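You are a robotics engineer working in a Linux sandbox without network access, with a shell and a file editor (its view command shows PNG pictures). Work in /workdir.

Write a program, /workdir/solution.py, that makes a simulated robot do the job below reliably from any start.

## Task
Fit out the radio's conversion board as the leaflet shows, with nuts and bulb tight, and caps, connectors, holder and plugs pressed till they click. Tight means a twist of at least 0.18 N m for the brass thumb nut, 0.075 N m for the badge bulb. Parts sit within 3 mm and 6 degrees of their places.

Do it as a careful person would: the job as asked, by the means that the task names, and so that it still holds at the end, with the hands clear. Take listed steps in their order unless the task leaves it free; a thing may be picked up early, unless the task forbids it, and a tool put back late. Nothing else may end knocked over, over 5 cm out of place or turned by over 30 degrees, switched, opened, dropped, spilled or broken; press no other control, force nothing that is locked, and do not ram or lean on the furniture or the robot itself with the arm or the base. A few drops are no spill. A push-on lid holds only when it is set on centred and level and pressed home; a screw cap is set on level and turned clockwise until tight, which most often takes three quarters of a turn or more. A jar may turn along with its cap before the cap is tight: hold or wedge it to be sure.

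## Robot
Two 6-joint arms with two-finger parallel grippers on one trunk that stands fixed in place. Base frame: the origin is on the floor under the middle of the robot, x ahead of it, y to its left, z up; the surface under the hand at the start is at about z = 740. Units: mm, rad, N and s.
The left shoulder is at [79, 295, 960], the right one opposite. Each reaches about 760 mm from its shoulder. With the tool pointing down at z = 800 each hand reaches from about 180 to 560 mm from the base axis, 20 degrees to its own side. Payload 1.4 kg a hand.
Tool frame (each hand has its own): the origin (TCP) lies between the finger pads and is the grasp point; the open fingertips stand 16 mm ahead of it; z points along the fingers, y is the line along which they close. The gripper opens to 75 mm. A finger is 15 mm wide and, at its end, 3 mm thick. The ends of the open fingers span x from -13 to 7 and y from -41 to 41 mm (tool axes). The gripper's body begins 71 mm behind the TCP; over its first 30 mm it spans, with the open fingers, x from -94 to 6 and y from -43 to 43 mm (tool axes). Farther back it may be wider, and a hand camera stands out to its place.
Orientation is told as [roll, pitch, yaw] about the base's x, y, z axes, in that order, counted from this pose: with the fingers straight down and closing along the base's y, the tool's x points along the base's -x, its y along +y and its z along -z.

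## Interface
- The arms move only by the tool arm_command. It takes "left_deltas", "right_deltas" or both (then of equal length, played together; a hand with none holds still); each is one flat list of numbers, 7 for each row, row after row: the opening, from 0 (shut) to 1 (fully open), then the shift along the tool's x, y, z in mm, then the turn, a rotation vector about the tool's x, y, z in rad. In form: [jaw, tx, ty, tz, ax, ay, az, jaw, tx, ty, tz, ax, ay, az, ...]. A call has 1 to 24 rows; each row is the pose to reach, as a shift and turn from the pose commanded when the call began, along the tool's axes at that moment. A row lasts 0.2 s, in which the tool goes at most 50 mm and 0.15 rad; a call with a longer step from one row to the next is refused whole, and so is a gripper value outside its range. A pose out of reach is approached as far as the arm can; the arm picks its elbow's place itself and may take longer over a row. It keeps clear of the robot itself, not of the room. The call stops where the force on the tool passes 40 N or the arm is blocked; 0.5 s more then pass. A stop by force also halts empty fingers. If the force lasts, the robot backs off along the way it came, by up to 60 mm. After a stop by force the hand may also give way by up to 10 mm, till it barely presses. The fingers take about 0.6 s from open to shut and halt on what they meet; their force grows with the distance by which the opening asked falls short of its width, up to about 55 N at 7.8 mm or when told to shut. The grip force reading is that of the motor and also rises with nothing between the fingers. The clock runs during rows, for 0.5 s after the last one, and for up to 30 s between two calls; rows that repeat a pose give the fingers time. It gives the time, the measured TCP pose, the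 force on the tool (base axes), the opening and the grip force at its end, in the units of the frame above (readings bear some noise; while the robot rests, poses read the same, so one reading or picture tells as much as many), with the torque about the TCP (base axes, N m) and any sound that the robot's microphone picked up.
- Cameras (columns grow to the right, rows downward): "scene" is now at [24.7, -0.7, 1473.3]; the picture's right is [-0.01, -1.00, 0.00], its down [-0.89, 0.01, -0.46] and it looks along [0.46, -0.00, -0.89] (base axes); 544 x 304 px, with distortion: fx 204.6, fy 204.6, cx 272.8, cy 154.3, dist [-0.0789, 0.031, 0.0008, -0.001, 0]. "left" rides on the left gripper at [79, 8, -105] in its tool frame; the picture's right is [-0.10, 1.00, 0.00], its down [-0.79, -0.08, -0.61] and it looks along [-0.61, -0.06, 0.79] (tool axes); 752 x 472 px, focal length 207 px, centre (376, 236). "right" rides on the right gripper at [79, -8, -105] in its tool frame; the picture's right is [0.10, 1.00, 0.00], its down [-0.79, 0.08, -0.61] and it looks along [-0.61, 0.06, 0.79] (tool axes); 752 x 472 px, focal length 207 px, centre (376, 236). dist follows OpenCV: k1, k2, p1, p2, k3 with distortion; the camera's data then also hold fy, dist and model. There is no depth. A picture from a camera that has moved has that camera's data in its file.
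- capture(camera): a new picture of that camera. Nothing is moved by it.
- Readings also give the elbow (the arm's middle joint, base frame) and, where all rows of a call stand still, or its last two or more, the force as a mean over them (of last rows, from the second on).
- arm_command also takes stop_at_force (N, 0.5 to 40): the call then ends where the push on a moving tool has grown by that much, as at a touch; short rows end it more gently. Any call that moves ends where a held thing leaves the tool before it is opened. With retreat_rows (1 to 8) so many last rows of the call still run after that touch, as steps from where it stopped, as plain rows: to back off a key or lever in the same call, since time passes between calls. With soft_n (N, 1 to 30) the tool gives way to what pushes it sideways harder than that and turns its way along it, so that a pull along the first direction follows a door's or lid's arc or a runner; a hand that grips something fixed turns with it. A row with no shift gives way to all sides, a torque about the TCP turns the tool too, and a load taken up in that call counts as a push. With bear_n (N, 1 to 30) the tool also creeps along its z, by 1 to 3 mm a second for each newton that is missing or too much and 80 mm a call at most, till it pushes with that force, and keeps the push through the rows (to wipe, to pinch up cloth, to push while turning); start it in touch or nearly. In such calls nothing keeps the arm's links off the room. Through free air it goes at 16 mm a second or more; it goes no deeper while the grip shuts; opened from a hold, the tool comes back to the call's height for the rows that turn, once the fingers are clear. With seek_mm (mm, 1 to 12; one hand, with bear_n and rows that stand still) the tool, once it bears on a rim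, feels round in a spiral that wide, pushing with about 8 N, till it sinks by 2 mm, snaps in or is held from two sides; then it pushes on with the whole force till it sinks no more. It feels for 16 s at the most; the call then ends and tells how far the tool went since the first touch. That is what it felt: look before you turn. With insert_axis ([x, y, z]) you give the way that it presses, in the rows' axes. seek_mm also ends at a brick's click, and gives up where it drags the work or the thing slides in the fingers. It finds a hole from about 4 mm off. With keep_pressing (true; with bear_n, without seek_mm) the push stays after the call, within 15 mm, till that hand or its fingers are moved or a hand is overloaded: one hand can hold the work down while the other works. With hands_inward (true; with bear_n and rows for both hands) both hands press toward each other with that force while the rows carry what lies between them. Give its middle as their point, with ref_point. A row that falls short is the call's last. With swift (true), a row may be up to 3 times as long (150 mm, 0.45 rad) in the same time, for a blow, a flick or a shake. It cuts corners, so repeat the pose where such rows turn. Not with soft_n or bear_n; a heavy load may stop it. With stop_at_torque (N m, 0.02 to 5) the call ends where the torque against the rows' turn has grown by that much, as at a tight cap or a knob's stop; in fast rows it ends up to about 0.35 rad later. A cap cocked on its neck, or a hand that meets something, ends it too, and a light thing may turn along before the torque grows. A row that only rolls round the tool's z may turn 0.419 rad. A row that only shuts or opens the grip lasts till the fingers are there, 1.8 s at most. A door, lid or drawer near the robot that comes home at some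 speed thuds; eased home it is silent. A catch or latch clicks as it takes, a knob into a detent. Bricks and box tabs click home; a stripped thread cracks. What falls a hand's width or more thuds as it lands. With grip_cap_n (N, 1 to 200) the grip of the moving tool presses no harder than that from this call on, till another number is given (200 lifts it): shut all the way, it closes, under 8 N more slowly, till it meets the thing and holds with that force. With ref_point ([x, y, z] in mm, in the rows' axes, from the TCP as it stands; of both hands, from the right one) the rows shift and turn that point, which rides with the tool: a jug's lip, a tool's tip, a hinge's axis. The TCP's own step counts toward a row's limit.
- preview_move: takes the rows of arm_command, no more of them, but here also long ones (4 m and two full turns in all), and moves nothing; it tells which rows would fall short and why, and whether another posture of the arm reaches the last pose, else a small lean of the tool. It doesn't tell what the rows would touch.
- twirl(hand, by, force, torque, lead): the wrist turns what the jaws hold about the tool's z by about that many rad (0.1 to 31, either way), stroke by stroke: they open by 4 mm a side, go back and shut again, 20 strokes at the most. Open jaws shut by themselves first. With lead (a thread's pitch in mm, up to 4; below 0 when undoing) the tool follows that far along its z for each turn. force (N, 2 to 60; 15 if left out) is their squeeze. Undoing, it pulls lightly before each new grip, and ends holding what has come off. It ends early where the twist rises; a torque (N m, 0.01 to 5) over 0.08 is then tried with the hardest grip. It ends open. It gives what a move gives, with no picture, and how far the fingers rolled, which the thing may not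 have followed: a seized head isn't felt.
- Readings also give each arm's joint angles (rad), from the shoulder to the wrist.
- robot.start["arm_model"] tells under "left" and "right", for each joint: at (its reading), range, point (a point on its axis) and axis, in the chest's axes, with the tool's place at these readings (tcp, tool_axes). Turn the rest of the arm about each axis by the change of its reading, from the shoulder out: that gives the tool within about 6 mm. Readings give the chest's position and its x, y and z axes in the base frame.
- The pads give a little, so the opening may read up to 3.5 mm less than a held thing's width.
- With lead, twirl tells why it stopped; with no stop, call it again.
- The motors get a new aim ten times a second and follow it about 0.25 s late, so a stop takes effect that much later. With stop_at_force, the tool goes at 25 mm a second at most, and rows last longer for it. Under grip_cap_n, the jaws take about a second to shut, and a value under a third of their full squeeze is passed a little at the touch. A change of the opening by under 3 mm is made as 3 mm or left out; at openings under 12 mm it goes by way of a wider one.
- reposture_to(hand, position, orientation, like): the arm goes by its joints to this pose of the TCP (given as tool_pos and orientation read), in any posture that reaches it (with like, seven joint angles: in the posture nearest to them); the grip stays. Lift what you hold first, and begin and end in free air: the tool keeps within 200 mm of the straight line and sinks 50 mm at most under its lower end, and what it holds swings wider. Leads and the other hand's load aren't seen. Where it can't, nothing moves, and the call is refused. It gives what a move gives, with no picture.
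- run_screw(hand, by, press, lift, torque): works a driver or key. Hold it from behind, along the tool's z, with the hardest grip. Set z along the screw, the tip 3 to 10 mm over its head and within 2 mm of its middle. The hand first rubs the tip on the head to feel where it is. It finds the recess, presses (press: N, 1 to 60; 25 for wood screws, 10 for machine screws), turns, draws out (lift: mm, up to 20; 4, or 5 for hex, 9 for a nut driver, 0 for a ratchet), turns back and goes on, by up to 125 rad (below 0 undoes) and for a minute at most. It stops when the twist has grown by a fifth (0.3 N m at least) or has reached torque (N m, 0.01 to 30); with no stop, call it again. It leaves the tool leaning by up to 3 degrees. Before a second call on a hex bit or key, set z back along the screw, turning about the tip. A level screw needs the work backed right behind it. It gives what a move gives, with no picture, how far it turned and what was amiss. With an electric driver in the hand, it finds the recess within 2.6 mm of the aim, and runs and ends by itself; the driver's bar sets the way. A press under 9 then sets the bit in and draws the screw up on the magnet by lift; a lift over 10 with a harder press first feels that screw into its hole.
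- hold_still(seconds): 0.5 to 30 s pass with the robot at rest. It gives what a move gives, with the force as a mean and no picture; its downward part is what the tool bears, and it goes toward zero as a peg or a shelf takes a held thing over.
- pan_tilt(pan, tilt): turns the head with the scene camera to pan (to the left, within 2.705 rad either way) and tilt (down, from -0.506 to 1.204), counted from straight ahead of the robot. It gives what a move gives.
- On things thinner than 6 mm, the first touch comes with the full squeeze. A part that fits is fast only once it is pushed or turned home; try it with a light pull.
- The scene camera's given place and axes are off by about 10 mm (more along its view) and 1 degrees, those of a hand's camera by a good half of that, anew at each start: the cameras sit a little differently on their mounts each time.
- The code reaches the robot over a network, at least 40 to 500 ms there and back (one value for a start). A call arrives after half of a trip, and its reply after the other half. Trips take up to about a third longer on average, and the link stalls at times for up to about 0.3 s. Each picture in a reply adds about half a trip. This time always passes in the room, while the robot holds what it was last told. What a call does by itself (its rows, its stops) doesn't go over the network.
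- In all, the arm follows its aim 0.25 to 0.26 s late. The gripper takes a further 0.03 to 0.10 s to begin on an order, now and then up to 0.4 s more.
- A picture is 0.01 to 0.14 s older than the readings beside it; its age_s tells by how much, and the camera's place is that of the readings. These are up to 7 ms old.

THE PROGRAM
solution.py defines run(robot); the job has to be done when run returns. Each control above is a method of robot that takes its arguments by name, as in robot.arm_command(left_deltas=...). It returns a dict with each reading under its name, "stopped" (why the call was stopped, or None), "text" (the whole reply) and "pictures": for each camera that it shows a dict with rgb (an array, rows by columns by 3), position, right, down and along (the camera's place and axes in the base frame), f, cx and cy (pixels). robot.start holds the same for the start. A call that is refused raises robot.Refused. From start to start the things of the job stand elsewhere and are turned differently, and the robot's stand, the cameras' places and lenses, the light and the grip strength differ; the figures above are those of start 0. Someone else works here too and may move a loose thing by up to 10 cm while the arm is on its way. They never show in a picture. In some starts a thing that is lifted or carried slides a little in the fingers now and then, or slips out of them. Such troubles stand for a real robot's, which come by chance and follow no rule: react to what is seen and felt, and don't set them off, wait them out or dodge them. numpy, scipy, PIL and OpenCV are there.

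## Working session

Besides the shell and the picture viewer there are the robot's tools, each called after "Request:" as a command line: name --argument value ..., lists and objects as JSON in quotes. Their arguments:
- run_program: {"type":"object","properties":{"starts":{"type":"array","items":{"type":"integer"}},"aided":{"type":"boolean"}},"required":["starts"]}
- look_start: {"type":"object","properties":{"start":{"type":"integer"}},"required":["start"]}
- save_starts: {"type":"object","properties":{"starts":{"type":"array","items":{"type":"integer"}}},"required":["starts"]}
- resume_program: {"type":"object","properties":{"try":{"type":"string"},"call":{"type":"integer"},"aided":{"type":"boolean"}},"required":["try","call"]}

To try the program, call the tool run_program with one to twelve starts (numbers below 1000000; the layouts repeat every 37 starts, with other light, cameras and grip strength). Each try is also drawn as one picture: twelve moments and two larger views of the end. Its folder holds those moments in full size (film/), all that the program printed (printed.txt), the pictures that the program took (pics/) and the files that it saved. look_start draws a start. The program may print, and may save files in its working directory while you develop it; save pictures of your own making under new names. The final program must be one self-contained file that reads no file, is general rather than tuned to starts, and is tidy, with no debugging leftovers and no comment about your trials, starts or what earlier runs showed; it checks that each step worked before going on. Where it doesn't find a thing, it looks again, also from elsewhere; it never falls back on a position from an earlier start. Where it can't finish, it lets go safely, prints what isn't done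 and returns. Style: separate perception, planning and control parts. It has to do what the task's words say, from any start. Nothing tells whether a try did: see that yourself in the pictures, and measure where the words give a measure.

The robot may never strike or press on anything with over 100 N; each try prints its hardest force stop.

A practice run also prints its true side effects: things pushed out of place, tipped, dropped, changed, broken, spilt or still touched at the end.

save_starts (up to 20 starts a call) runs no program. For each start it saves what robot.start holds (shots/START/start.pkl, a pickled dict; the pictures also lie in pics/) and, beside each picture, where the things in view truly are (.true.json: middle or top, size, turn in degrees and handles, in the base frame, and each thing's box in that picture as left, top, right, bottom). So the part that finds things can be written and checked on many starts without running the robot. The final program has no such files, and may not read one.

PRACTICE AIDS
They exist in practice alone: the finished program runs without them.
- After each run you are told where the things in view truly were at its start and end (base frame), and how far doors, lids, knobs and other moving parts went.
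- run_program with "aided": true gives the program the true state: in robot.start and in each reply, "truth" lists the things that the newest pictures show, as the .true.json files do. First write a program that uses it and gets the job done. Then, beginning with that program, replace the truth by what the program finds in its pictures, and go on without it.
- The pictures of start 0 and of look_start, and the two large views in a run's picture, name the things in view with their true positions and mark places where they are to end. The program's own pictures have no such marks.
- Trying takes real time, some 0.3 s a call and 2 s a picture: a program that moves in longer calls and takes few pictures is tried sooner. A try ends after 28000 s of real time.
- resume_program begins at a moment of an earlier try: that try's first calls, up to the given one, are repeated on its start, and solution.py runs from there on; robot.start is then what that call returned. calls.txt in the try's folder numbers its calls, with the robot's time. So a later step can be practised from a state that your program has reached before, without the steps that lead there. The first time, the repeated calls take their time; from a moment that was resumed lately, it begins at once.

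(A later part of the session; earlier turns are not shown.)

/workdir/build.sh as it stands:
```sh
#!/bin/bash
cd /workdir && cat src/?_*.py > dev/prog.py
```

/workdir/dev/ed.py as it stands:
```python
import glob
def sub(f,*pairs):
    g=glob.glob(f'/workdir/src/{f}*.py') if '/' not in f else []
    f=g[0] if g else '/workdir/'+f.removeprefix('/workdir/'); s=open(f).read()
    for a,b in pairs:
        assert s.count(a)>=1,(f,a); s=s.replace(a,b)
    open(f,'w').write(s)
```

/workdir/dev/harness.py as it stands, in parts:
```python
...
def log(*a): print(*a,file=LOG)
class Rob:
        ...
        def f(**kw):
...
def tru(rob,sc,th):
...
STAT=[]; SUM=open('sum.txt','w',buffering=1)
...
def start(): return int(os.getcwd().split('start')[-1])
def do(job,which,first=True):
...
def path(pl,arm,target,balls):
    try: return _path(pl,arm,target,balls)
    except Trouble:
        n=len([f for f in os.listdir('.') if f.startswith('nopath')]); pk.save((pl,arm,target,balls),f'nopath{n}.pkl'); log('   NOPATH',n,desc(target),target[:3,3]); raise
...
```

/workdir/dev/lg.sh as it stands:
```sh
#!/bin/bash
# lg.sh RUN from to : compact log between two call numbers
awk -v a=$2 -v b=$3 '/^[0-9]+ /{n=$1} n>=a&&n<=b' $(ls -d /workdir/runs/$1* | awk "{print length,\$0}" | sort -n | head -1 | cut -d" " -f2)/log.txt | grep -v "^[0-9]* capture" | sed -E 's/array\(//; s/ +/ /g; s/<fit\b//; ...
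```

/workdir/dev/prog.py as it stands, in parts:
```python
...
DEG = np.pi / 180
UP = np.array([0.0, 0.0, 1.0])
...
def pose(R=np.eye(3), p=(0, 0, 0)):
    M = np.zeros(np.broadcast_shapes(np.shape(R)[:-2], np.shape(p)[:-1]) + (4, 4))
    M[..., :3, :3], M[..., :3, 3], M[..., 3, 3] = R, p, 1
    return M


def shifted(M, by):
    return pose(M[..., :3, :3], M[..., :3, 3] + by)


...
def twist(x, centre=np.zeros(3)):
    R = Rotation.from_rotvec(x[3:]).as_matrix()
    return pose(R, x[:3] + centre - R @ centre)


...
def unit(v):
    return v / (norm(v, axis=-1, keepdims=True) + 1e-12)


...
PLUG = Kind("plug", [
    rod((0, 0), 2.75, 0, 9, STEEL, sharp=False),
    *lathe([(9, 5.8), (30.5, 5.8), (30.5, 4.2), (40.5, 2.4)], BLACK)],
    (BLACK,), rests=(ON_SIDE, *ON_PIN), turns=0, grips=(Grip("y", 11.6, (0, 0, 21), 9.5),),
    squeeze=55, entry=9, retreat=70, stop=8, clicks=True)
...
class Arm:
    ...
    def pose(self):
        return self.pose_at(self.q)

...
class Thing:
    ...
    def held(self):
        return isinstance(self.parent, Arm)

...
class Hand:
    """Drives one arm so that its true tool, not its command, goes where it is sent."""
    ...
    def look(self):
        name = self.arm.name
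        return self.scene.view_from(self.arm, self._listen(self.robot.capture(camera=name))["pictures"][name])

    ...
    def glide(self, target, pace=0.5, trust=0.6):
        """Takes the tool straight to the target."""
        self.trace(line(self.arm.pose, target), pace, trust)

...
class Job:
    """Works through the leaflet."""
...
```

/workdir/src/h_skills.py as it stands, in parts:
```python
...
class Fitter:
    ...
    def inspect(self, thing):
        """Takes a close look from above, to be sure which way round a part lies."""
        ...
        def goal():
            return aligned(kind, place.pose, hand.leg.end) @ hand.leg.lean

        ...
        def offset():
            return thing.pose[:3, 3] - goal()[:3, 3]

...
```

```bash
cd /workdir && cp src_067/h_skills.py src/h_skills.py && cat runs/069_start314/solution.py && python - <<'E'
import sys; sys.path.insert(0,'dev')
import ed
ed.sub('h_s',
("""                if hand.clicks > clicks or offset()[2] < inside and norm(offset()[:2]) < aside:
                    place.part = thing
""","""                if hand.clicks > clicks or offset()[2] < inside and norm(offset()[:2]) < aside:
                    if kind is PLUG and hand.clicks == clicks:
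                        self._rock_in(hand, goal())
                    place.part = thing
"""),
("""    def _sight(self, hand, place):
""","""    @staticmethod
    def _rock_in(hand, seat):
        \"\"\"Presses on a plug that sticks askew in its jack, leaning it each way in turn, till it clicks.\"\"\"
        plug, clicks, closing = hand.held, hand.clicks, hand.arm.pose[:3, 1]
        across = unit(np.cross(closing, UP))
        for lean in (0 * closing, 9 * closing, -9 * closing, 5 * across, -5 * across, 0 * closing):
            leaning = twist(np.r_[0, 0, 0, lean * DEG], seat[:3, 3] + 6 * UP) @ shifted(seat, 2 * UP)
            hand.glide(leaning @ inv(plug.local), 0.1, 0)
            if hand.clicks > clicks or hand.press(plug.local[:3, 3], 8, 28):
                return

    def _sight(self, hand, place):
"""))
E
./build.sh; cat > solution.py <<'E'
import sys; sys.path.insert(0,'/workdir/dev')
from harness import *
import harness
_p=Hand.press
def press(h,point,way,limit):
    fs=[f.function for f in inspect.stack(0)[1:3]]
    plug=h.held is not None and h.held.kind is PLUG
    if plug and fs[0]=='set_in' and start()!=314: limit=4
    r=_p(h,point,way,limit)
    if plug:
        STAT.append(f'P{limit}:{r:d}')
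        v=h.look(); log('      after press',tru(h.robot,h.scene,h.held),[t for t in h.robot.truth if 'plug' in t['name']] if isinstance(h.robot.__dict__.get('truth'),list) else '')
    return r
Hand.press=press
def run(robot):
    do(Job(Rob(robot)),[0,1,2,3,4,11,15],True)
E
```

```text
import sys; sys.path.insert(0,'/workdir/dev')
from harness import *
_press=Hand.press; N=[0]
def press(h,point,way,limit):
    if h.held and h.held.kind is PLUG:
        N[0]+=1
        if N[0]<4: limit=(5,9,13)[N[0]-1]
        r=_press(h,point,way,limit); STAT.append(f'P{limit}:{r:d}'); return r
    return _press(h,point,way,limit)
Hand.press=press
def run(robot):
    job=Job(Rob(robot)); do(job,[0,1,2,3,4,11,15],True)
```

Request:
run_program --starts '[314,0]' --aided true

```text
start 314: the program ran to its end; ended at 886 s after 498 calls; force stops 0; side effects: none; picture: runs/070_start314/film.png
truly, at the start (base frame, mm): conversion board middle [490.0, -130.0, 778.0], turned -93.0 degrees; red amplifier module middle [528.0, -392.0, 751.0], turned -68.0 degrees; white spacer middle [285.0, -392.0, 747.0], turned 144.0 degrees; white spacer middle [320.0, -291.0, 747.0], turned -96.0 degrees; white spacer middle [458.0, -303.0, 747.0], turned 27.0 degrees; white spacer middle [617.0, -126.0, 747.0], turned -133.0 degrees; black power supply middle [413.0, 237.0, 756.0], turned 102.0 degrees; wooden clamp bar middle [514.0, 85.0, 746.0], turned 131.0 degrees; black post cap middle [339.0, -54.0, 746.0], turned 31.0 degrees; black post cap middle [575.0, -524.0, 746.0], turned 167.0 degrees; black post cap middle [286.0, -302.0, 746.0], turned -40.0 degrees; green terminal block middle [352.0, 60.0, 746.0], turned 19.0 degrees; green terminal block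 middle [320.0, -7.0, 746.0], turned -60.0 degrees; brass thumb nut middle [364.0, 107.0, 747.0], turned -103.0 degrees; brass thumb nut middle [425.0, 50.0, 747.0], turned -27.0 degrees; green lever connector middle [355.0, -97.0, 747.0], turned -85.0 degrees
truly, at the end (base frame, mm): conversion board middle [489.0, -126.0, 778.0], turned -92.0 degrees; red amplifier module middle [447.0, -63.0, 780.0], turned -91.0 degrees; white spacer middle [413.0, -111.0, 762.0], turned -157.0 degrees; white spacer middle [477.0, -113.0, 762.0], turned 59.0 degrees; white spacer middle [481.0, -15.0, 762.0], turned -122.0 degrees; black power supply middle [542.0, -65.0, 771.0], turned -92.0 degrees; wooden clamp bar middle [321.0, 197.0, 746.0], turned -19.0 degrees; black post cap middle [339.0, -54.0, 746.0], turned 31.0 degrees; black post cap middle [668.0, -443.0, 746.0], turned 126.0 degrees; black post cap middle [575.0, -524.0, 746.0], turned 167.0 degrees; black post cap middle [286.0, -302.0, 746.0], turned -40.0 degrees; green terminal block middle [352.0, 60.0, 746.0], turned 19.0 degrees; green terminal block middle [320.0, -7.0, 746.0], turned -60.0 degrees; brass thumb nut middle [364.0, 107.0, 747.0], turned -103.0 degrees; brass thumb nut middle [365.0, 162.0, 747.0], turned 153.0 degrees; green lever connector middle [355.0, -97.0, 747.0], turned -85.0 degrees
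FAILED 15 the plug is not where it was

start 0: the program ran to its end; ended at 1109 s after 611 calls; force stops 0; side effects: none; picture: runs/070_start0/film.png
truly, at the start (base frame, mm): conversion board middle [476.0, 76.0, 778.0], turned -93.0 degrees; red amplifier module middle [549.0, -167.0, 751.0], turned 16.0 degrees; white spacer middle [516.0, -88.0, 747.0], turned 147.0 degrees; white spacer middle [610.0, 142.0, 747.0], turned 158.0 degrees; white spacer middle [439.0, -207.0, 747.0], turned -79.0 degrees; black power supply middle [541.0, 311.0, 756.0], turned 31.0 degrees; wooden clamp bar middle [300.0, 186.0, 746.0], turned -160.0 degrees; black post cap middle [442.0, -302.0, 746.0], turned -131.0 degrees; black post cap middle [299.0, -71.0, 746.0], turned 76.0 degrees; black post cap middle [486.0, -254.0, 746.0], turned -111.0 degrees; black post cap middle [341.0, -92.0, 746.0], turned -155.0 degrees; green terminal block middle [288.0, -139.0, 746.0], turned 174.0 degrees; green terminal block middle [610.0, -39.0, 746.0], turned -128.0 degrees; brass thumb nut middle [308.0, 108.0, 747.0], turned 12.0 degrees; brass thumb nut middle [414.0, 281.0, 747.0], turned -105.0 degrees; green lever connector middle [386.0, 399.0, 747.0], turned 0.0 degrees
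truly, at the end (base frame, mm): conversion board middle [476.0, 76.0, 778.0], turned -93.0 degrees; red amplifier module middle [468.0, 246.0, 766.0], turned -95.0 degrees; white spacer middle [404.0, 190.0, 762.0], turned -98.0 degrees; black power supply middle [530.0, 136.0, 771.0], turned -92.0 degrees; wooden clamp bar middle [300.0, 186.0, 746.0], turned -160.0 degrees; black post cap middle [442.0, -302.0, 746.0], turned -131.0 degrees; black post cap middle [299.0, -71.0, 746.0], turned 76.0 degrees; black post cap middle [486.0, -254.0, 746.0], turned -111.0 degrees; black post cap middle [341.0, -92.0, 746.0], turned -155.0 degrees; green terminal block middle [288.0, -139.0, 746.0], turned 174.0 degrees; green terminal block middle [610.0, -39.0, 746.0], turned -128.0 degrees; brass thumb nut middle [308.0, 108.0, 747.0], turned 12.0 degrees; brass thumb nut middle [311.0, 298.0, 747.0], turned 59.0 degrees; green lever connector middle [386.0, 399.0, 747.0], turned 0.0 degrees; green lever connector middle [684.0, 327.0, 747.0], turned 122.0 degrees; badge lamp holder middle [443.0, -150.0, 753.0], turned -11.0 degrees
FAILED 15 no plug is to be found
```

```bash
cd /workdir; for s in 314 0; do tail -3 runs/070_start$s/sum.txt | cut -c1-420; n=$(awk '/STEP fit 15/{f=1} f&&/press<press/{print $1; exit}' runs/070_start$s/log.txt); echo $n; dev/lg.sh 070_start$s $((n-3)) $((n+45)) 260 | grep -v "fit board\|fit ampl\|fit leaf\|fit plug" | head -100; done
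```

```text
fit 15 plug 218 l ~ [261: move stopped: stopped in row 4 (left hand): the arm was blocked; the c] l r r r [312: move stopped: stopped in row 4 (left hand): the arm was blocked; the c] l s [333: the plug is not where it was] s [344: the plug is not where it was] r r r r r r r r r r r r r [425: no plug is to be found] s [449: the plug is not where it was] s [467: the plug is not where it was] r s [495: the plug is not 
FAILED 15
cpu 115 calls 498 left [15]
254
251 377s l glide 3 [447.9 -21.9 806.1] F [-3.7 2.2 1. ]  gap 10.8 54.9
 at [0.1 -0.1 12.2 0. 0.1 -0. ]
 seen [0. -0.3 12.7 -0. -0.2 0. ] slid [-0.1 -4.6 0.3] sd [0.2 0.5] truth -
253 378s l glide 3 [448.5 -23. 803.3] F [-4.5 2.7 4.4]  gap 10.8 54.8
 at [1.6 0.4 10.1 -0.1 -1.2 -0. ]
254 380s l press<press 4 [448.5 -22.5 801.4] F [-0.1 2.77 7.64]  gap 10.8 54.3
 at [1.3 0. 8.8 -0.5 -1. 0. ]
255 381s l press<press 4 [448.2 -21.6 800.1] F [2.64 0.81 10.95]  gap 10.8 55.5
 at [1.8 -0.9 8.2 -0.3 -1.3 -0. ]
256 382s l press<press 4 [447.6 -21.6 798.7] F [0.32 1.81 16.15]  gap 10.8 54.9
 at [1.8 -1.5 7.9 -0.5 -1.3 -0. ]
257 384s l press<press 4 [447.5 -21.4 797.7] F [-0.4 2.9 18.96]  gap 10.8 55.3
 at [1.6 -1.7 7.4 -0.6 -1.2 -0. ]
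258 385s l press<press 4 [446.8 -21.5 796.6] F [-0.54 3.84 22.45]  gap 10.8 55.1
 at [1.4 -2.2 7. -0.7 -1.1 0. ]
259 386s l press<press 4 [445.5 -20.3 794.3] F [1.37 1.24 24.59]  gap 10.8 54.5
 at [1.1 -4.1 5.1 -1. -0.9 0. ]
260 388s l press<press 4 [445.2 -19.5 792.7] F [-0.3 1.12 27.22]  gap 10.8 54.8
 at [0.7 -4.9 4. -1.5 -0.7 0. ]
261 389s l press<press 4 [443.6 -22.8 799. ] F [1.9 -0.03 29.29]  gap 10.8 54.7 stops so far: 1 stopped in row 4 (left hand): the arm was blocked; the commanded pose is now the measured one
 TROUBLE move stopped: stopped in row 4 (left hand): the arm was blocked; the commanded pose is now the measured one
262 391s l glide<rise<recover 4 [442.4 -20.5 809.3] F [1.8 -0.4 -2.3]  gap 10.8 55.4 stops so far: 1
 at [0.8 -6.6 16. -1.7 -0.8 0. ]
263 396s l travel<lay<recover 19 [502.2 174.8 779.5] F [-4.2 2. 1. ]  gap 10.8 55.1 stops so far: 1
265 397s l glide<lay<recover 4 [502. 178.1 762.7] F [0.7 0.3 1. ]  gap 10.8 55.1 stops so far: 1
266 398s l glide<lay<recover 3 [501.7 176. 758.7] F [-4.1 2. 4.6]  gap 10.8 55.1 stops so far: 1
267 400s l open<let_go<lay 1 [500.5 177.1 759.8] F [0.76 -0.38 1.71]  gap 32.0 0.1 stops so far: 1
268 402s l glide<withdraw<let_go 7 [487.6 135.9 825.9] F [6. -4.6 -0.8]  gap 32.0 0.1 stops so far: 1
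270 404s l open<recover<do 1 [487.3 136.6 826. ] F [0.01 0.08 -0.01]  gap 38.9 0.0 stops so far: 1
271 405s l glide<recover<do 1 [487.7 135.6 826.9] F [3.3 -1.8 -0.5]  gap 38.9 0.0 stops so far: 1
272 408s l travel<_look_at<observe 12 [440.2 46.3 824. ] F [5.7 -4.7 -0.8]  gap 75.0 0.1 stops so far: 1
273 411s l travel<_look_at<observe 11 [447. -25.8 846.9] F [-2.5 2.5 -1.2]  gap 75.0 0.2 stops so far: 1
 REVIEW cap [666. -452. 746.]
275 415s l park<travel<_look_at 18 [281.6 485.2 995.4] F [3.4 2.6 1.2]  gap 75.0 0.0 stops so far: 1
276 419s r travel<_look_at<observe 13 [703.4 -452.1 798.7] F [4.4 -1. 0.7]  gap 75.0 0.2 stops so far: 1
 REVIEW cap [573. -533. 746.]
278 421s r travel<_look_at<observe 5 [629.6 -546.7 784.6] F [-6.8 4.2 1.3]  gap 75.0 0.0 stops so far: 1
 REVIEW cap [514. 178. 746.]
280 425s r park<travel<_look_at 12 [290.5 -473. 997.9] F [4.4 -3.1 1.5]  gap 75.0 0.1 stops so far: 1
281 428s l travel<_look_at<observe 13 [574.6 218.9 782.2] F [-0.5 0.6 1.9]  gap 75.0 0.0 stops so far: 1
283 432s l travel<_look_at<observe 12 [510.5 257.9 785.9] F [-0.2 0. 2.1]  gap 75.0 0.1 stops so far: 1
 LEG plug [514. 174. 746.] left yaw 35 tilt 40 -> yaw -152 tilt -50 final lean -0.00 width 11.6
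285 436s l travel<pick<fetch 12 [503.6 170.9 784.5] F [-1.7 1.2 2.2]  gap 25.3 0.1 stops so far: 1
287 438s l glide<pick<fetch 8 [511.4 181.3 773.8] F [-7. 0.7 1.2]  gap 25.3 0.0 stops so far: 1
288 439s l glide<pick<fetch 3 [507.9 178.9 759.5] F [-1.3 1.5 1. ]  gap 25.3 0.2 stops so far: 1
290 441s l settle<pick<fetch 4 [508.1 176.1 758.2] F [0.2 -0.4 1. ]  gap 25.3 0.1 stops so far: 1
291 442s l close<pick<fetch 2 [508.3 175.7 758.3] F [-2.96 1.32 1.05]  gap 10.3 54.9 stops so far: 1
292 443s l glide<rise<_lift 3 [509. 176.6 779. ] F [-0.4 0.1 -2.1]  gap 10.3 55.1 stops so far: 1
294 447s l travel<come_over 15 [474. 111.6 831.2] F [2.2 -0.6 1. ]  gap 10.3 55.3 stops so far: 1
295 450s l travel<come_over 14 [437.1 -32.9 885.2] F [-0.1 -1.2 0.9]  gap 10.3 54.8 stops so far: 1
297 452s l glide<come_over 5 [437.3 -31.1 831.2] F [0.7 -3.5 -0.3]  gap 10.3 54.7 stops so far: 1
 at [-0.5 0.7 23.4 0.2 0.4 0. ]
 seen [-2.7 -0.6 23. 0.2 0.4 0. ] slid [-0.2 -3.1 -7.7] sd [0.2 0.6] truth -
299 454s l glide 3 [438.4 -30.1 819.7] F [1.4 -3.4 -2. ]  gap 10.3 55.2 stops so far: 1
 at [-1.9 -0.4 11.7 0.1 0.2 -0. ]
fit 15 plug 204 ~ P4:0 m P4:0 m P4:0 m P4:0 m P4:0 m P4:0 m [277: the plug does not go in] l r r r r r P4:0 P28:0 P28:0 P28:0 P28:0 P28:0 P28:0 [360: the plug is not in its place] r r r r r r r r r r r r [425: no plug is to be found] r s [442: the plug is not where it was] r r r r [494: no plug is to be found] r r r [539: no plug is to be found] r s [558: the plug is not where it was] r r r r r r [608: no plug is to 
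FAILED 15
cpu 170 calls 611 left [15]
225
 seen [0.1 1.4 13. 0.2 -0.1 0. ] slid [-1.2 -5.2 -10.5] sd [0.2 0.5] truth -
223 368s l settle 4 [444.8 196.1 817.6] F [-2.1 -0.2 0.4]  gap 10.1 54.6
 at [0.4 0.6 11.6 0.2 -0.1 -0. ]
224 370s l glide 3 [445. 196.1 815.9] F [-2.2 0.3 4.1]  gap 10.1 55.0
 at [1.5 0.4 10.1 -0.2 -1. 0. ]
225 371s l press<press 4 [445.2 196.7 813.7] F [-3.44 0.4 8.42]  gap 10.1 54.9
 at [1.3 0.3 8.8 -0.4 -0.9 -0. ]
226 372s l press<press 3 [445.3 195.8 816.6] F [3.8 4.5 0.1]  gap 10.1 54.9
 at [2.3 0.6 10.9 -0.2 -1.5 -0. ]
 after press truth - []
 seen [0.5 0.7 10.8 -0.1 -1.5 -0. ] slid [-1.1 -5.3 -10.6] sd [0.2 0.5] truth -
 MISSED [0.59 -0.43] next [-0.5 0.5]
229 374s l glide 3 [444.7 196. 820.7] F [2.6 1.1 -1.2]  gap 10.1 54.7
 at [-0.3 0.1 14.8 -0.2 -0.7 0. ]
230 376s l glide 2 [445.7 196.7 819. ] F [-1.2 0.3 0. ]  gap 10.1 55.4
 at [-0.6 1. 13.1 -0.1 -0.6 -0. ]
 seen [0.3 0.6 13.4 -0.1 -0.7 -0. ] slid [-1. -5.4 -10.5] sd [0.2 0.5] truth -
232 378s l settle 4 [445.6 196.7 819.2] F [2.3 0.8 0. ]  gap 10.1 55.1
 at [-0.2 0.6 13.4 0. -0.5 0. ]
233 379s l settle 4 [443.1 196.9 818. ] F [1.4 0.1 -0.6]  gap 10.1 54.9
 at [-0.1 -1.9 12.2 0.1 -0.1 0. ]
234 380s l settle 4 [445. 197.8 817.7] F [-2.4 -2.2 1.1]  gap 10.1 54.5
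 at [-0.8 -0.1 11.8 0.1 0.1 -0. ]
235 382s l glide 3 [445. 197. 815.2] F [-3.3 -0.3 5. ]  gap 10.1 54.9
 at [0.4 -0.3 9.7 -0.2 -0.7 -0. ]
236 383s l press<press 4 [444.8 196.9 813. ] F [0.79 2.86 7.73]  gap 10.1 54.7
 at [0.2 -0.4 8. -0.2 -0.5 -0. ]
237 385s l press<press 3 [445.5 196.7 815.4] F [0. 1.3 0.8]  gap 10.1 55.1
 at [0.9 -0. 9.8 -0.6 -1.2 -0. ]
 after press truth - []
 seen [-0.4 0.2 9.9 -0.6 -1.2 -0. ] slid [-0.9 -5.4 -10.5] sd [0.2 0.4] truth -
 MISSED [-0.04 0.75] next [-0.5 -0.5]
240 387s l glide 3 [443.6 195.6 818.7] F [3.3 2.2 -2.4]  gap 10.1 55.0
 at [-1.1 -1.1 12.9 -0. 0.2 -0. ]
241 388s l glide 2 [443.7 195.8 816.8] F [-1.3 0.3 2.4]  gap 10.1 54.5
 at [-0.9 -1. 11. 0.1 0.2 0. ]
 seen [-0.3 -0.4 11. 0.2 0.2 0. ] slid [-0.9 -5.5 -10.5] sd [0.2 0.4] truth -
243 389s l glide 3 [443.7 195.4 815.4] F [-0.3 2.2 4.9]  gap 10.1 54.9
 at [0.6 -0.8 10. -0.1 -0.6 0. ]
244 391s l press<press 4 [444.3 196.1 813.9] F [-2.68 1.65 8.02]  gap 10.1 55.3
 at [0.2 -0.5 9.1 -0.4 -0.4 0. ]
245 392s l press<press 3 [444.7 196.1 816. ] F [-2.4 -0.2 0.6]  gap 10.1 55.0
 at [0.8 -0.3 10.4 -0.4 -0.9 -0. ]
 after press truth - []
 seen [0.1 0. 10.5 -0.4 -1. -0. ] slid [-0.9 -5.5 -10.4] sd [0.2 0.4] truth -
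 MISSED [-0.32 0.3 ] next [-0.5 -1.5]
248 394s l glide 3 [443.4 192.4 819.4] F [3.3 1.3 -2.4]  gap 10.1 54.6
 at [2.4 -0.8 13.8 -0.3 -0.1 0. ]
249 395s l glide 2 [444. 193.4 818.1] F [-2.3 -0.7 1.6]  gap 10.1 55.0
 at [2.3 -0.6 12.5 -0.3 -0.1 -0. ]
 seen [3.1 -0.5 12.7 -0.3 -0.1 -0. ] slid [-0.8 -5.5 -10.4] sd [0.2 0.4] truth -
251 397s l settle 4 [444.3 195.1 817.3] F [-3. -1.7 2.2]  gap 10.1 55.0
 at [1.8 -0.3 11.8 0. 0.2 0. ]
252 399s l glide 3 [444.6 195.4 816.4] F [-3. -1.3 5.1]  gap 10.1 55.8
 at [2.4 -0.4 11.4 -0.4 -1.4 0. ]
253 400s l press<press 4 [444.5 195.8 814.4] F [-0.57 -0.53 8.3 ]  gap 10.1 54.5
 at [1.9 -0.5 9.9 -0.3 -1.1 0. ]
254 402s l press<press 3 [445.9 195.9 817. ] F [2.6 2.2 0.8]  gap 10.1 54.8
 at [2.3 0.8 11.8 -0.4 -1.9 -0. ]
 after press truth - []
 seen [2. 0.6 11.7 -0.4 -1.9 -0. ] slid [-0.8 -5.5 -10.4] sd [0.2 0.4] truth -
 MISSED [-0.37 -1.77] next [0. 2.]
257 404s l glide 3 [444.7 199.2 819.2] F [0.5 -0.6 -1.8]  gap 10.1 54.9
 at [-2.1 -0.7 13.7 -0.5 -0.4 0. ]
258 405s l glide 2 [444.9 198.7 818.6] F [0.8 0.7 1.1]  gap 10.1 55.0
 at [-2.5 -0.1 13. -0.1 -0.3 0. ]
 seen [-1.8 -0. 13. -0. -0.2 0. ] slid [-0.8 -5.6 -10.4] sd [0.2 0.4] truth -
260 406s l glide 3 [445.3 198.4 814.9] F [-3.9 -1.4 4.3]  gap 10.1 55.4
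 at [-1.1 0.3 9.5 -0.1 -0.8 -0. ]
261 408s l press<press 4 [444.8 198.3 811.5] F [-3.52 -1.67 7.38]  gap 10.1 55.5
 at [-1.4 -0.3 6.7 -0.4 -0.6 -0. ]
262 409s l press<press 3 [445.4 198.2 813.5] F [-3. -1.2 0.3]  gap 10.1 55.6
 at [-0.5 0.3 8.1 -0.2 -1.2 -0. ]
 after press truth - []
 seen [-0.9 0. 8.1 -0.2 -1.2 0. ] slid [-0.7 -5.6 -10.4] sd [0.2 0.4] truth -
 MISSED [0.1 1.73] next [-2. -0.5]
265 411s l glide 3 [443.5 195.9 818.5] F [4.6 1.9 -3.5]  gap 10.1 55.0
 at [-0.5 -1. 12.9 0.3 0.2 -0. ]
266 412s l glide 2 [443.2 196.3 817.3] F [-0.1 -0.6 1.2]  gap 10.1 55.4
 at [-0.4 -1.4 11.7 0.3 0.2 -0. ]
 seen [-1.6 -0.5 11.3 0.4 0. -0. ] slid [-0.7 -5.6 -10.4] sd [0.2 0.4] truth -
268 414s l settle 4 [443.2 194.9 816.8] F [-0.5 4.5 2.7]  gap 10.1 54.3
 at [-0.4 -0.6 11. 0.4 0.2 0. ]
269 416s l settle 4 [442.9 194.8 816.8] F [1.8 3.6 1.8]  gap 10.1 54.8
 at [-0.4 -0.8 11. 0.5 0.4 0. ]
270 417s l settle 4 [443.2 195.3 817. ] F [-0.4 1.2 1.7]  gap 10.1 54.8
 at [-0.5 -0.9 11.2 0.1 0.4 -0. ]
```

```bash
cd /workdir && dev/lg.sh 070_start0 296 362 170 | grep -v "fit board\|fit ampl\|fit leaf\|fit plug" | sed 's/ gap .*55\.[0-9]//; s/press<press/pr/' | awk '/^ at/{printf "%s",$0; next}{printf "\n%s",$0}' | head -90; ls runs/070_start0/st | grep jpg | sort -n | awk -F. '$1>295&&$1<365{printf "%s ",$1}'
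```

```text
 REVIEW cap [440. -304. 746.]
297 467s r travel<_look_at<observe 13 [507.9 -339.8 787.6] F [-0.1 0.6 2.2]  gap 74.9 0.0
 REVIEW cap [248. 308. 746.]
299 471s r park<travel<_look_at 10 [287.6 -483.5 998.7] F [-2. 2.6 -1.8]  gap 74.9 0.2
300 473s l travel<_look_at<observe 8 [265.3 374.6 779.2] F [-2.4 0.7 1.3]  gap 74.9 0.0
302 477s l travel<_look_at<observe 10 [490.3 458.2 785.9] F [-6.3 -1.9 1.6]  gap 74.9 0.0
304 480s l travel<_look_at<observe 4 [491.8 454.2 782.3] F [-3.3 -0.5 1. ]  gap 74.9 0.1
 LEG plug [511. 382. 746.] left yaw 34 tilt 35 -> yaw 102 tilt -55 final lean -0.00 width 11.6
306 484s l travel<pick<fetch 14 [505.8 379.2 781.9] F [-0.5 0.8 1.9]  gap 25.2 0.0
308 486s l glide<pick<fetch 2 [504.6 378.1 767. ] F [-1.1 -0.2 1.9]  gap 25.2 0.0
309 487s l glide<pick<fetch 3 [503.8 377.1 752.8] F [0.5 0.7 3. ]  gap 25.2 0.0
311 489s l close<pick<fetch 2 [504.2 376.9 753. ] F [-2.6 0.07 2.35] 
312 490s l glide<rise<_lift 3 [503.3 378.4 775.5] F [1.1 -0.5 -2.4]  gap 10.1 54.8
314 495s l travel<come_over 19 [437.8 199.2 877.5] F [-1.2 0.2 0. ] 
316 497s l glide<come_over 5 [438.9 194.5 828.2] F [-0.8 0.2 3.2]  at [1.5 0.2 22.4 0.2 0.1 0. ]
 seen [1.5 0.7 22.4 0.3 -0. -0. ] slid [0.8 -0.2 -0.4] sd [0.3 0.5] truth -
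318 499s l glide 3 [438.1 196.9 817. ] F [-2. -2. 2.2]  at [0.4 -0.9 11.2 -0.4 0.1 0. ]
 seen [0.7 -1.1 11.2 -0.4 -0. 0. ] slid [0.9 -0.2 -0.3] sd [0.3 0.5] truth -
320 502s l settle 4 [437.7 197.9 817.6] F [-1.3 -1.1 0.8]  at [-0.4 -1.1 11.8 -0.2 -0.1 0. ]
321 503s l settle 4 [438.5 196.8 818.1] F [-1.1 -0.4 1.8]  gap 10.1 54.9 at [-0.2 0.3 12.4 0.1 -0.1 -0. ]
322 504s l glide 3 [439. 197.2 812.2] F [-2.2 -1.2 1.2]  at [-0.2 0.6 6.5 0.1 -0.1 0. ]
323 506s l pr 4 [437. 199.1 801.8] F [-0.91 -0.65 1.23]  at [-4.6 -0.7 -4.3 -0.6 2.6 -0. ]
324 507s l pr 2 [437.6 199.5 802.7] F [-2.3 -1.2 0.9]  at [-4.2 -0.4 -3.4 -0.7 2.4 -0. ]
 after press truth - []
 seen [-4. -0.2 -3.2 -0.7 2.4 -0. ] slid [0.9 -0.3 -0.3] sd [0.3 0.4] truth -
327 510s l glide<_rock_in 6 [438.2 196.9 807.1] F [-2.6 -0.4 1.6]  at [-0.3 0. 1.6 -0.1 -0. 0. ]
328 511s l pr<_rock_in 4 [437.8 200.3 798. ] F [-1.74 -1.48 2.26]  at [-4.4 -0.1 -7.9 -0.5 2.6 0. ]
329 512s l pr<_rock_in 2 [439.2 200.5 798.8] F [-1.8 -0.9 -0.4]  gap 10.1 54.6 at [-4. 1.1 -7.1 -0.5 2.4 0. ]
 after press truth - []
331 517s l glide<_rock_in 18 [440.6 202.7 813. ] F [-2.8 3. 8.3]  gap 10.1 54.7 at [1.8 1.9 10.5 -0.3 -10.6 -0. ]
332 518s l pr<_rock_in 4 [440.4 202.2 810.1] F [-4.15 1.48 15.12]  at [1.1 2.6 8.8 0.8 -9.8 0. ]
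333 520s l pr<_rock_in 4 [440.5 202.1 807.9] F [-4.92 0.19 21.99]  at [0.5 3. 7.7 1.4 -9.2 0. ]
334 522s l pr<_rock_in 4 [440. 202.2 805.8] F [-5.21 0.08 28.14]  gap 10.1 54.8 at [0. 3. 6.7 2.4 -8.7 0. ]
335 523s l pr<_rock_in 6 [440.4 202.9 812.4] F [-3.1 -2.9 3. ]  gap 10.1 54.9 at [1. 3.2 8.8 3. -9.7 0. ]
 after press truth - []
337 527s l glide<_rock_in 14 [439.4 195.7 811. ] F [-1.4 -0.1 -2.2]  gap 10.1 54.7 at [1.1 1.3 5.5 1.1 -0.5 0. ]
338 530s l glide<_rock_in 13 [438.5 190.9 809.9] F [2. 0.3 -1.7]  gap 10.1 54.8 at [0.4 -0.4 3.4 -0.1 8.1 -0. ]
339 532s l pr<_rock_in 4 [436.1 196.2 800.1] F [-1.15 -0.24 1.16]  at [-6.5 -2.3 -6.7 -0.8 11.6 0. ]
340 533s l pr<_rock_in 2 [436.4 196. 800.9] F [0.5 0.5 -1.1]  at [-6.2 -2. -5.9 -0.8 11.4 -0. ]
 after press truth - []
342 538s l glide<_rock_in 19 [442.5 198.4 808.2] F [-2.6 -2.3 1.2]  gap 10.1 54.7 at [0.4 1. 2.5 -4.7 -0.1 0. ]
343 539s l pr<_rock_in 4 [439.4 201.3 798. ] F [0.28 -0.11 0.94]  gap 10.1 54.8 at [-4.6 -1.4 -8.1 -5.3 2.6 0. ]
344 540s l pr<_rock_in 2 [439. 200.7 797.8] F [-0.2 -1.4 1.6]  at [-4.5 -1.8 -8.3 -5.4 2.4 0. ]
 after press truth - []
346 545s l glide<_rock_in 17 [436. 195.3 805.6] F [1.7 1. -2.1]  gap 10.1 54.6 at [0.5 -0. 0.3 4.5 -0.2 0. ]
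347 546s l pr<_rock_in 4 [433.9 197.6 797.1] F [-0.43 -0.33 -1.26]  at [-4. -1.6 -8.7 4. 2.9 0. ]
348 547s l pr<_rock_in 1 [433.9 197.8 798.1] F [-0.4 0.4 -1.9]  gap 10.1 54.4 at [-3.5 -1.8 -7.7 4. 2.6 -0. ]
 after press truth - []
350 550s l glide<_rock_in 9 [440.8 197.9 807.7] F [-2.3 -1.3 2.6]  at [0.6 1.9 2.1 0.2 -0.1 0. ]
351 552s l pr<_rock_in 4 [438. 199.5 797.4] F [-2.22 -1.21 0.87]  at [-4.2 -0.2 -8.7 -0.5 2.8 -0. ]
352 553s l pr<_rock_in 2 [438.6 199.3 798.2] F [1.3 0.6 -0.5]  at [-3.8 0.3 -7.9 -0.5 2.6 0. ]
 after press truth - []
354 554s l open<let_go 1 [438.6 199.7 798.3] F [-1.4 -0.6 0.87]  gap 19.0 0.1
355 556s l glide<withdraw<let_go 7 [427. 254.3 856.4] F [0.7 -0.6 -1.3]  gap 19.0 0.1
357 560s l travel<_look_at<observe 14 [440.7 201.5 837.4] F [-1.4 1.2 -1. ]  gap 74.6 0.0
359 565s l travel<_look_at<observe 19 [447.6 168.8 835.2] F [2.4 -0.9 0.2]  gap 74.6 0.0
 TROUBLE the plug is not in its place
361 566s l open<recover<do 1 [447.5 168.8 835.2] F [3.26 -1.1 -0.7 ]  gap 74.6 0.0
362 568s l glide<recover<do 1 [447.5 168.8 835.2] F [3.3 -0.9 -0.4]  gap 74.6 0.0296 298 301 303 305 307 310 313 315 317 319 325 326 330 336 341 345 349 353 356 358 360 364 
```

```bash
cd /workdir && grep -h "^fit 15 plug" runs/0{3,4,5,6}[0-9]_start*/sum.txt | wc -l; grep "^fit 15 plug" runs/0{3,4,5}[0-9]_start*/sum.txt runs/06[0-8]_start*/sum.txt | grep "poke\|blocked\|not go in\|not click\|not in its place" | cut -c1-230
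```

```text
101
runs/033_start17/sum.txt:fit 15 plug 1196 l l [1253: move stopped: stopped in row 4 (left hand): the arm was blocked; the c] l
runs/041_start199/sum.txt:fit 15 plug 895 l [948: the plug is not in its place] s l l
runs/058_start276/sum.txt:fit 15 plug 878 l l m m [983: move stopped: stopped in row 4 (left hand): the arm was blocked; the c] ~ l
```

```bash
cd /workdir && python - <<'E'
import sys; sys.path.insert(0,'dev')
import ed
ed.sub('h_s',
("""                        self._rock_in(hand, goal())
""","""                        with suppress(Trouble):
                            self._rock_in(hand, goal())
"""))
E
./build.sh; cat src/?_*.py > solution.py; cp -r src src_071; cp solution.py solution_071.py; python -c "import ast,solution; print('ok')"; awk 'length>120' solution.py | wc -l; diff solution_067.py solution.py; grep -n "open(\|pickle\|print(" solution.py | grep -v "hand.open\|def open"; python -m pyflakes solution.py 2>/dev/null; head -30 solution.py
```

```text
ok
0
1144,1145c1144,1147
<         """Places board and leaflet roughly from the head camera; tells whether both were seen."""
<         view = View(picture, camera_pose(picture))
---
>         """Places board and leaflet roughly from the head camera; tells whether both were seen.
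>         The size in which the board shows tells how far along its view the camera truly is."""
>         views = [View(picture, camera_pose(picture) @ pose(p=(0, 0, ahead))) for ahead in range(-75, 126, 25)]
>         view = max(views, key=lambda v: find_board(v)[0])
2607a2610,2612
>                     if kind is PLUG and hand.clicks == clicks:
>                         with suppress(Trouble):
>                             self._rock_in(hand, goal())
2613a2619,2629
> 
>     @staticmethod
>     def _rock_in(hand, seat):
>         """Presses on a plug that sticks askew in its jack, leaning it each way in turn, till it clicks."""
>         plug, clicks, closing = hand.held, hand.clicks, hand.arm.pose[:3, 1]
>         across = unit(np.cross(closing, UP))
>         for lean in (0 * closing, 9 * closing, -9 * closing, 5 * across, -5 * across, 0 * closing):
>             leaning = twist(np.r_[0, 0, 0, lean * DEG], seat[:3, 3] + 6 * UP) @ shifted(seat, 2 * UP)
>             hand.glide(leaning @ inv(plug.local), 0.1, 0)
>             if hand.clicks > clicks or hand.press(plug.local[:3, 3], 8, 28):
>                 return
1177:    def footprint(self, kind, M, margin):
1702:        bare = reduce(np.logical_or, [scene.footprint(t.kind, t.pose, 10) for t in gone if t.loose], scene.mat.copy())
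1705:                bare &= ~scene.footprint(other.kind, other.pose, 3)
1707:                bare &= ~scene.footprint(other.kind, self.booked[other], 25)
1715:            bare &= ~scene.footprint(CORD_ARCH, scene.board.pose, 30)
1841:        needed, hand = self.scene.footprint(thing.kind, leg.end, 12), gripper_balls(leg.gap)
1842:        return leg, [t for t in small if (needed & self.scene.footprint(t.kind, t.pose, 0)).any()
2471:        scene.mat |= scene.footprint(kind, thing.pose, 10)
2542:        scene.mat &= ~scene.footprint(thing.kind, thing.pose, 5)
3019:                    print(f"Stopped: {trouble}.")
3025:        print(f"Not done: {', '.join(left)}." if left else "The board is fitted out.")
"""Fits out the radio's conversion board in the order of its leaflet.

Geometry and models   poses, the arms' kinematics, shapes of the gripper and the parts
Perception            one Kalman filter over arms and things, fed by model edges in pictures
Planning              grasps, regrasps on the mat, viewpoints and free paths
Control               moving, gripping, setting in, pressing and screwing
Job                   the leaflet's steps, each checked before the next

Units are mm, rad and N. A pose is a 4 x 4 matrix, a twist is (shift, rotation vector).
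"""
import re
from contextlib import suppress
from dataclasses import dataclass
from functools import cache, reduce
from itertools import count, product

import cv2
import numpy as np
from numpy.linalg import inv, norm
from scipy import ndimage
from scipy.spatial import ConvexHull
from scipy.spatial.transform import Rotation

# ======================================================================================
# Geometry
# ======================================================================================

TABLE = 740.0
DEG = np.pi / 180
UP = np.array([0.0, 0.0, 1.0])
```

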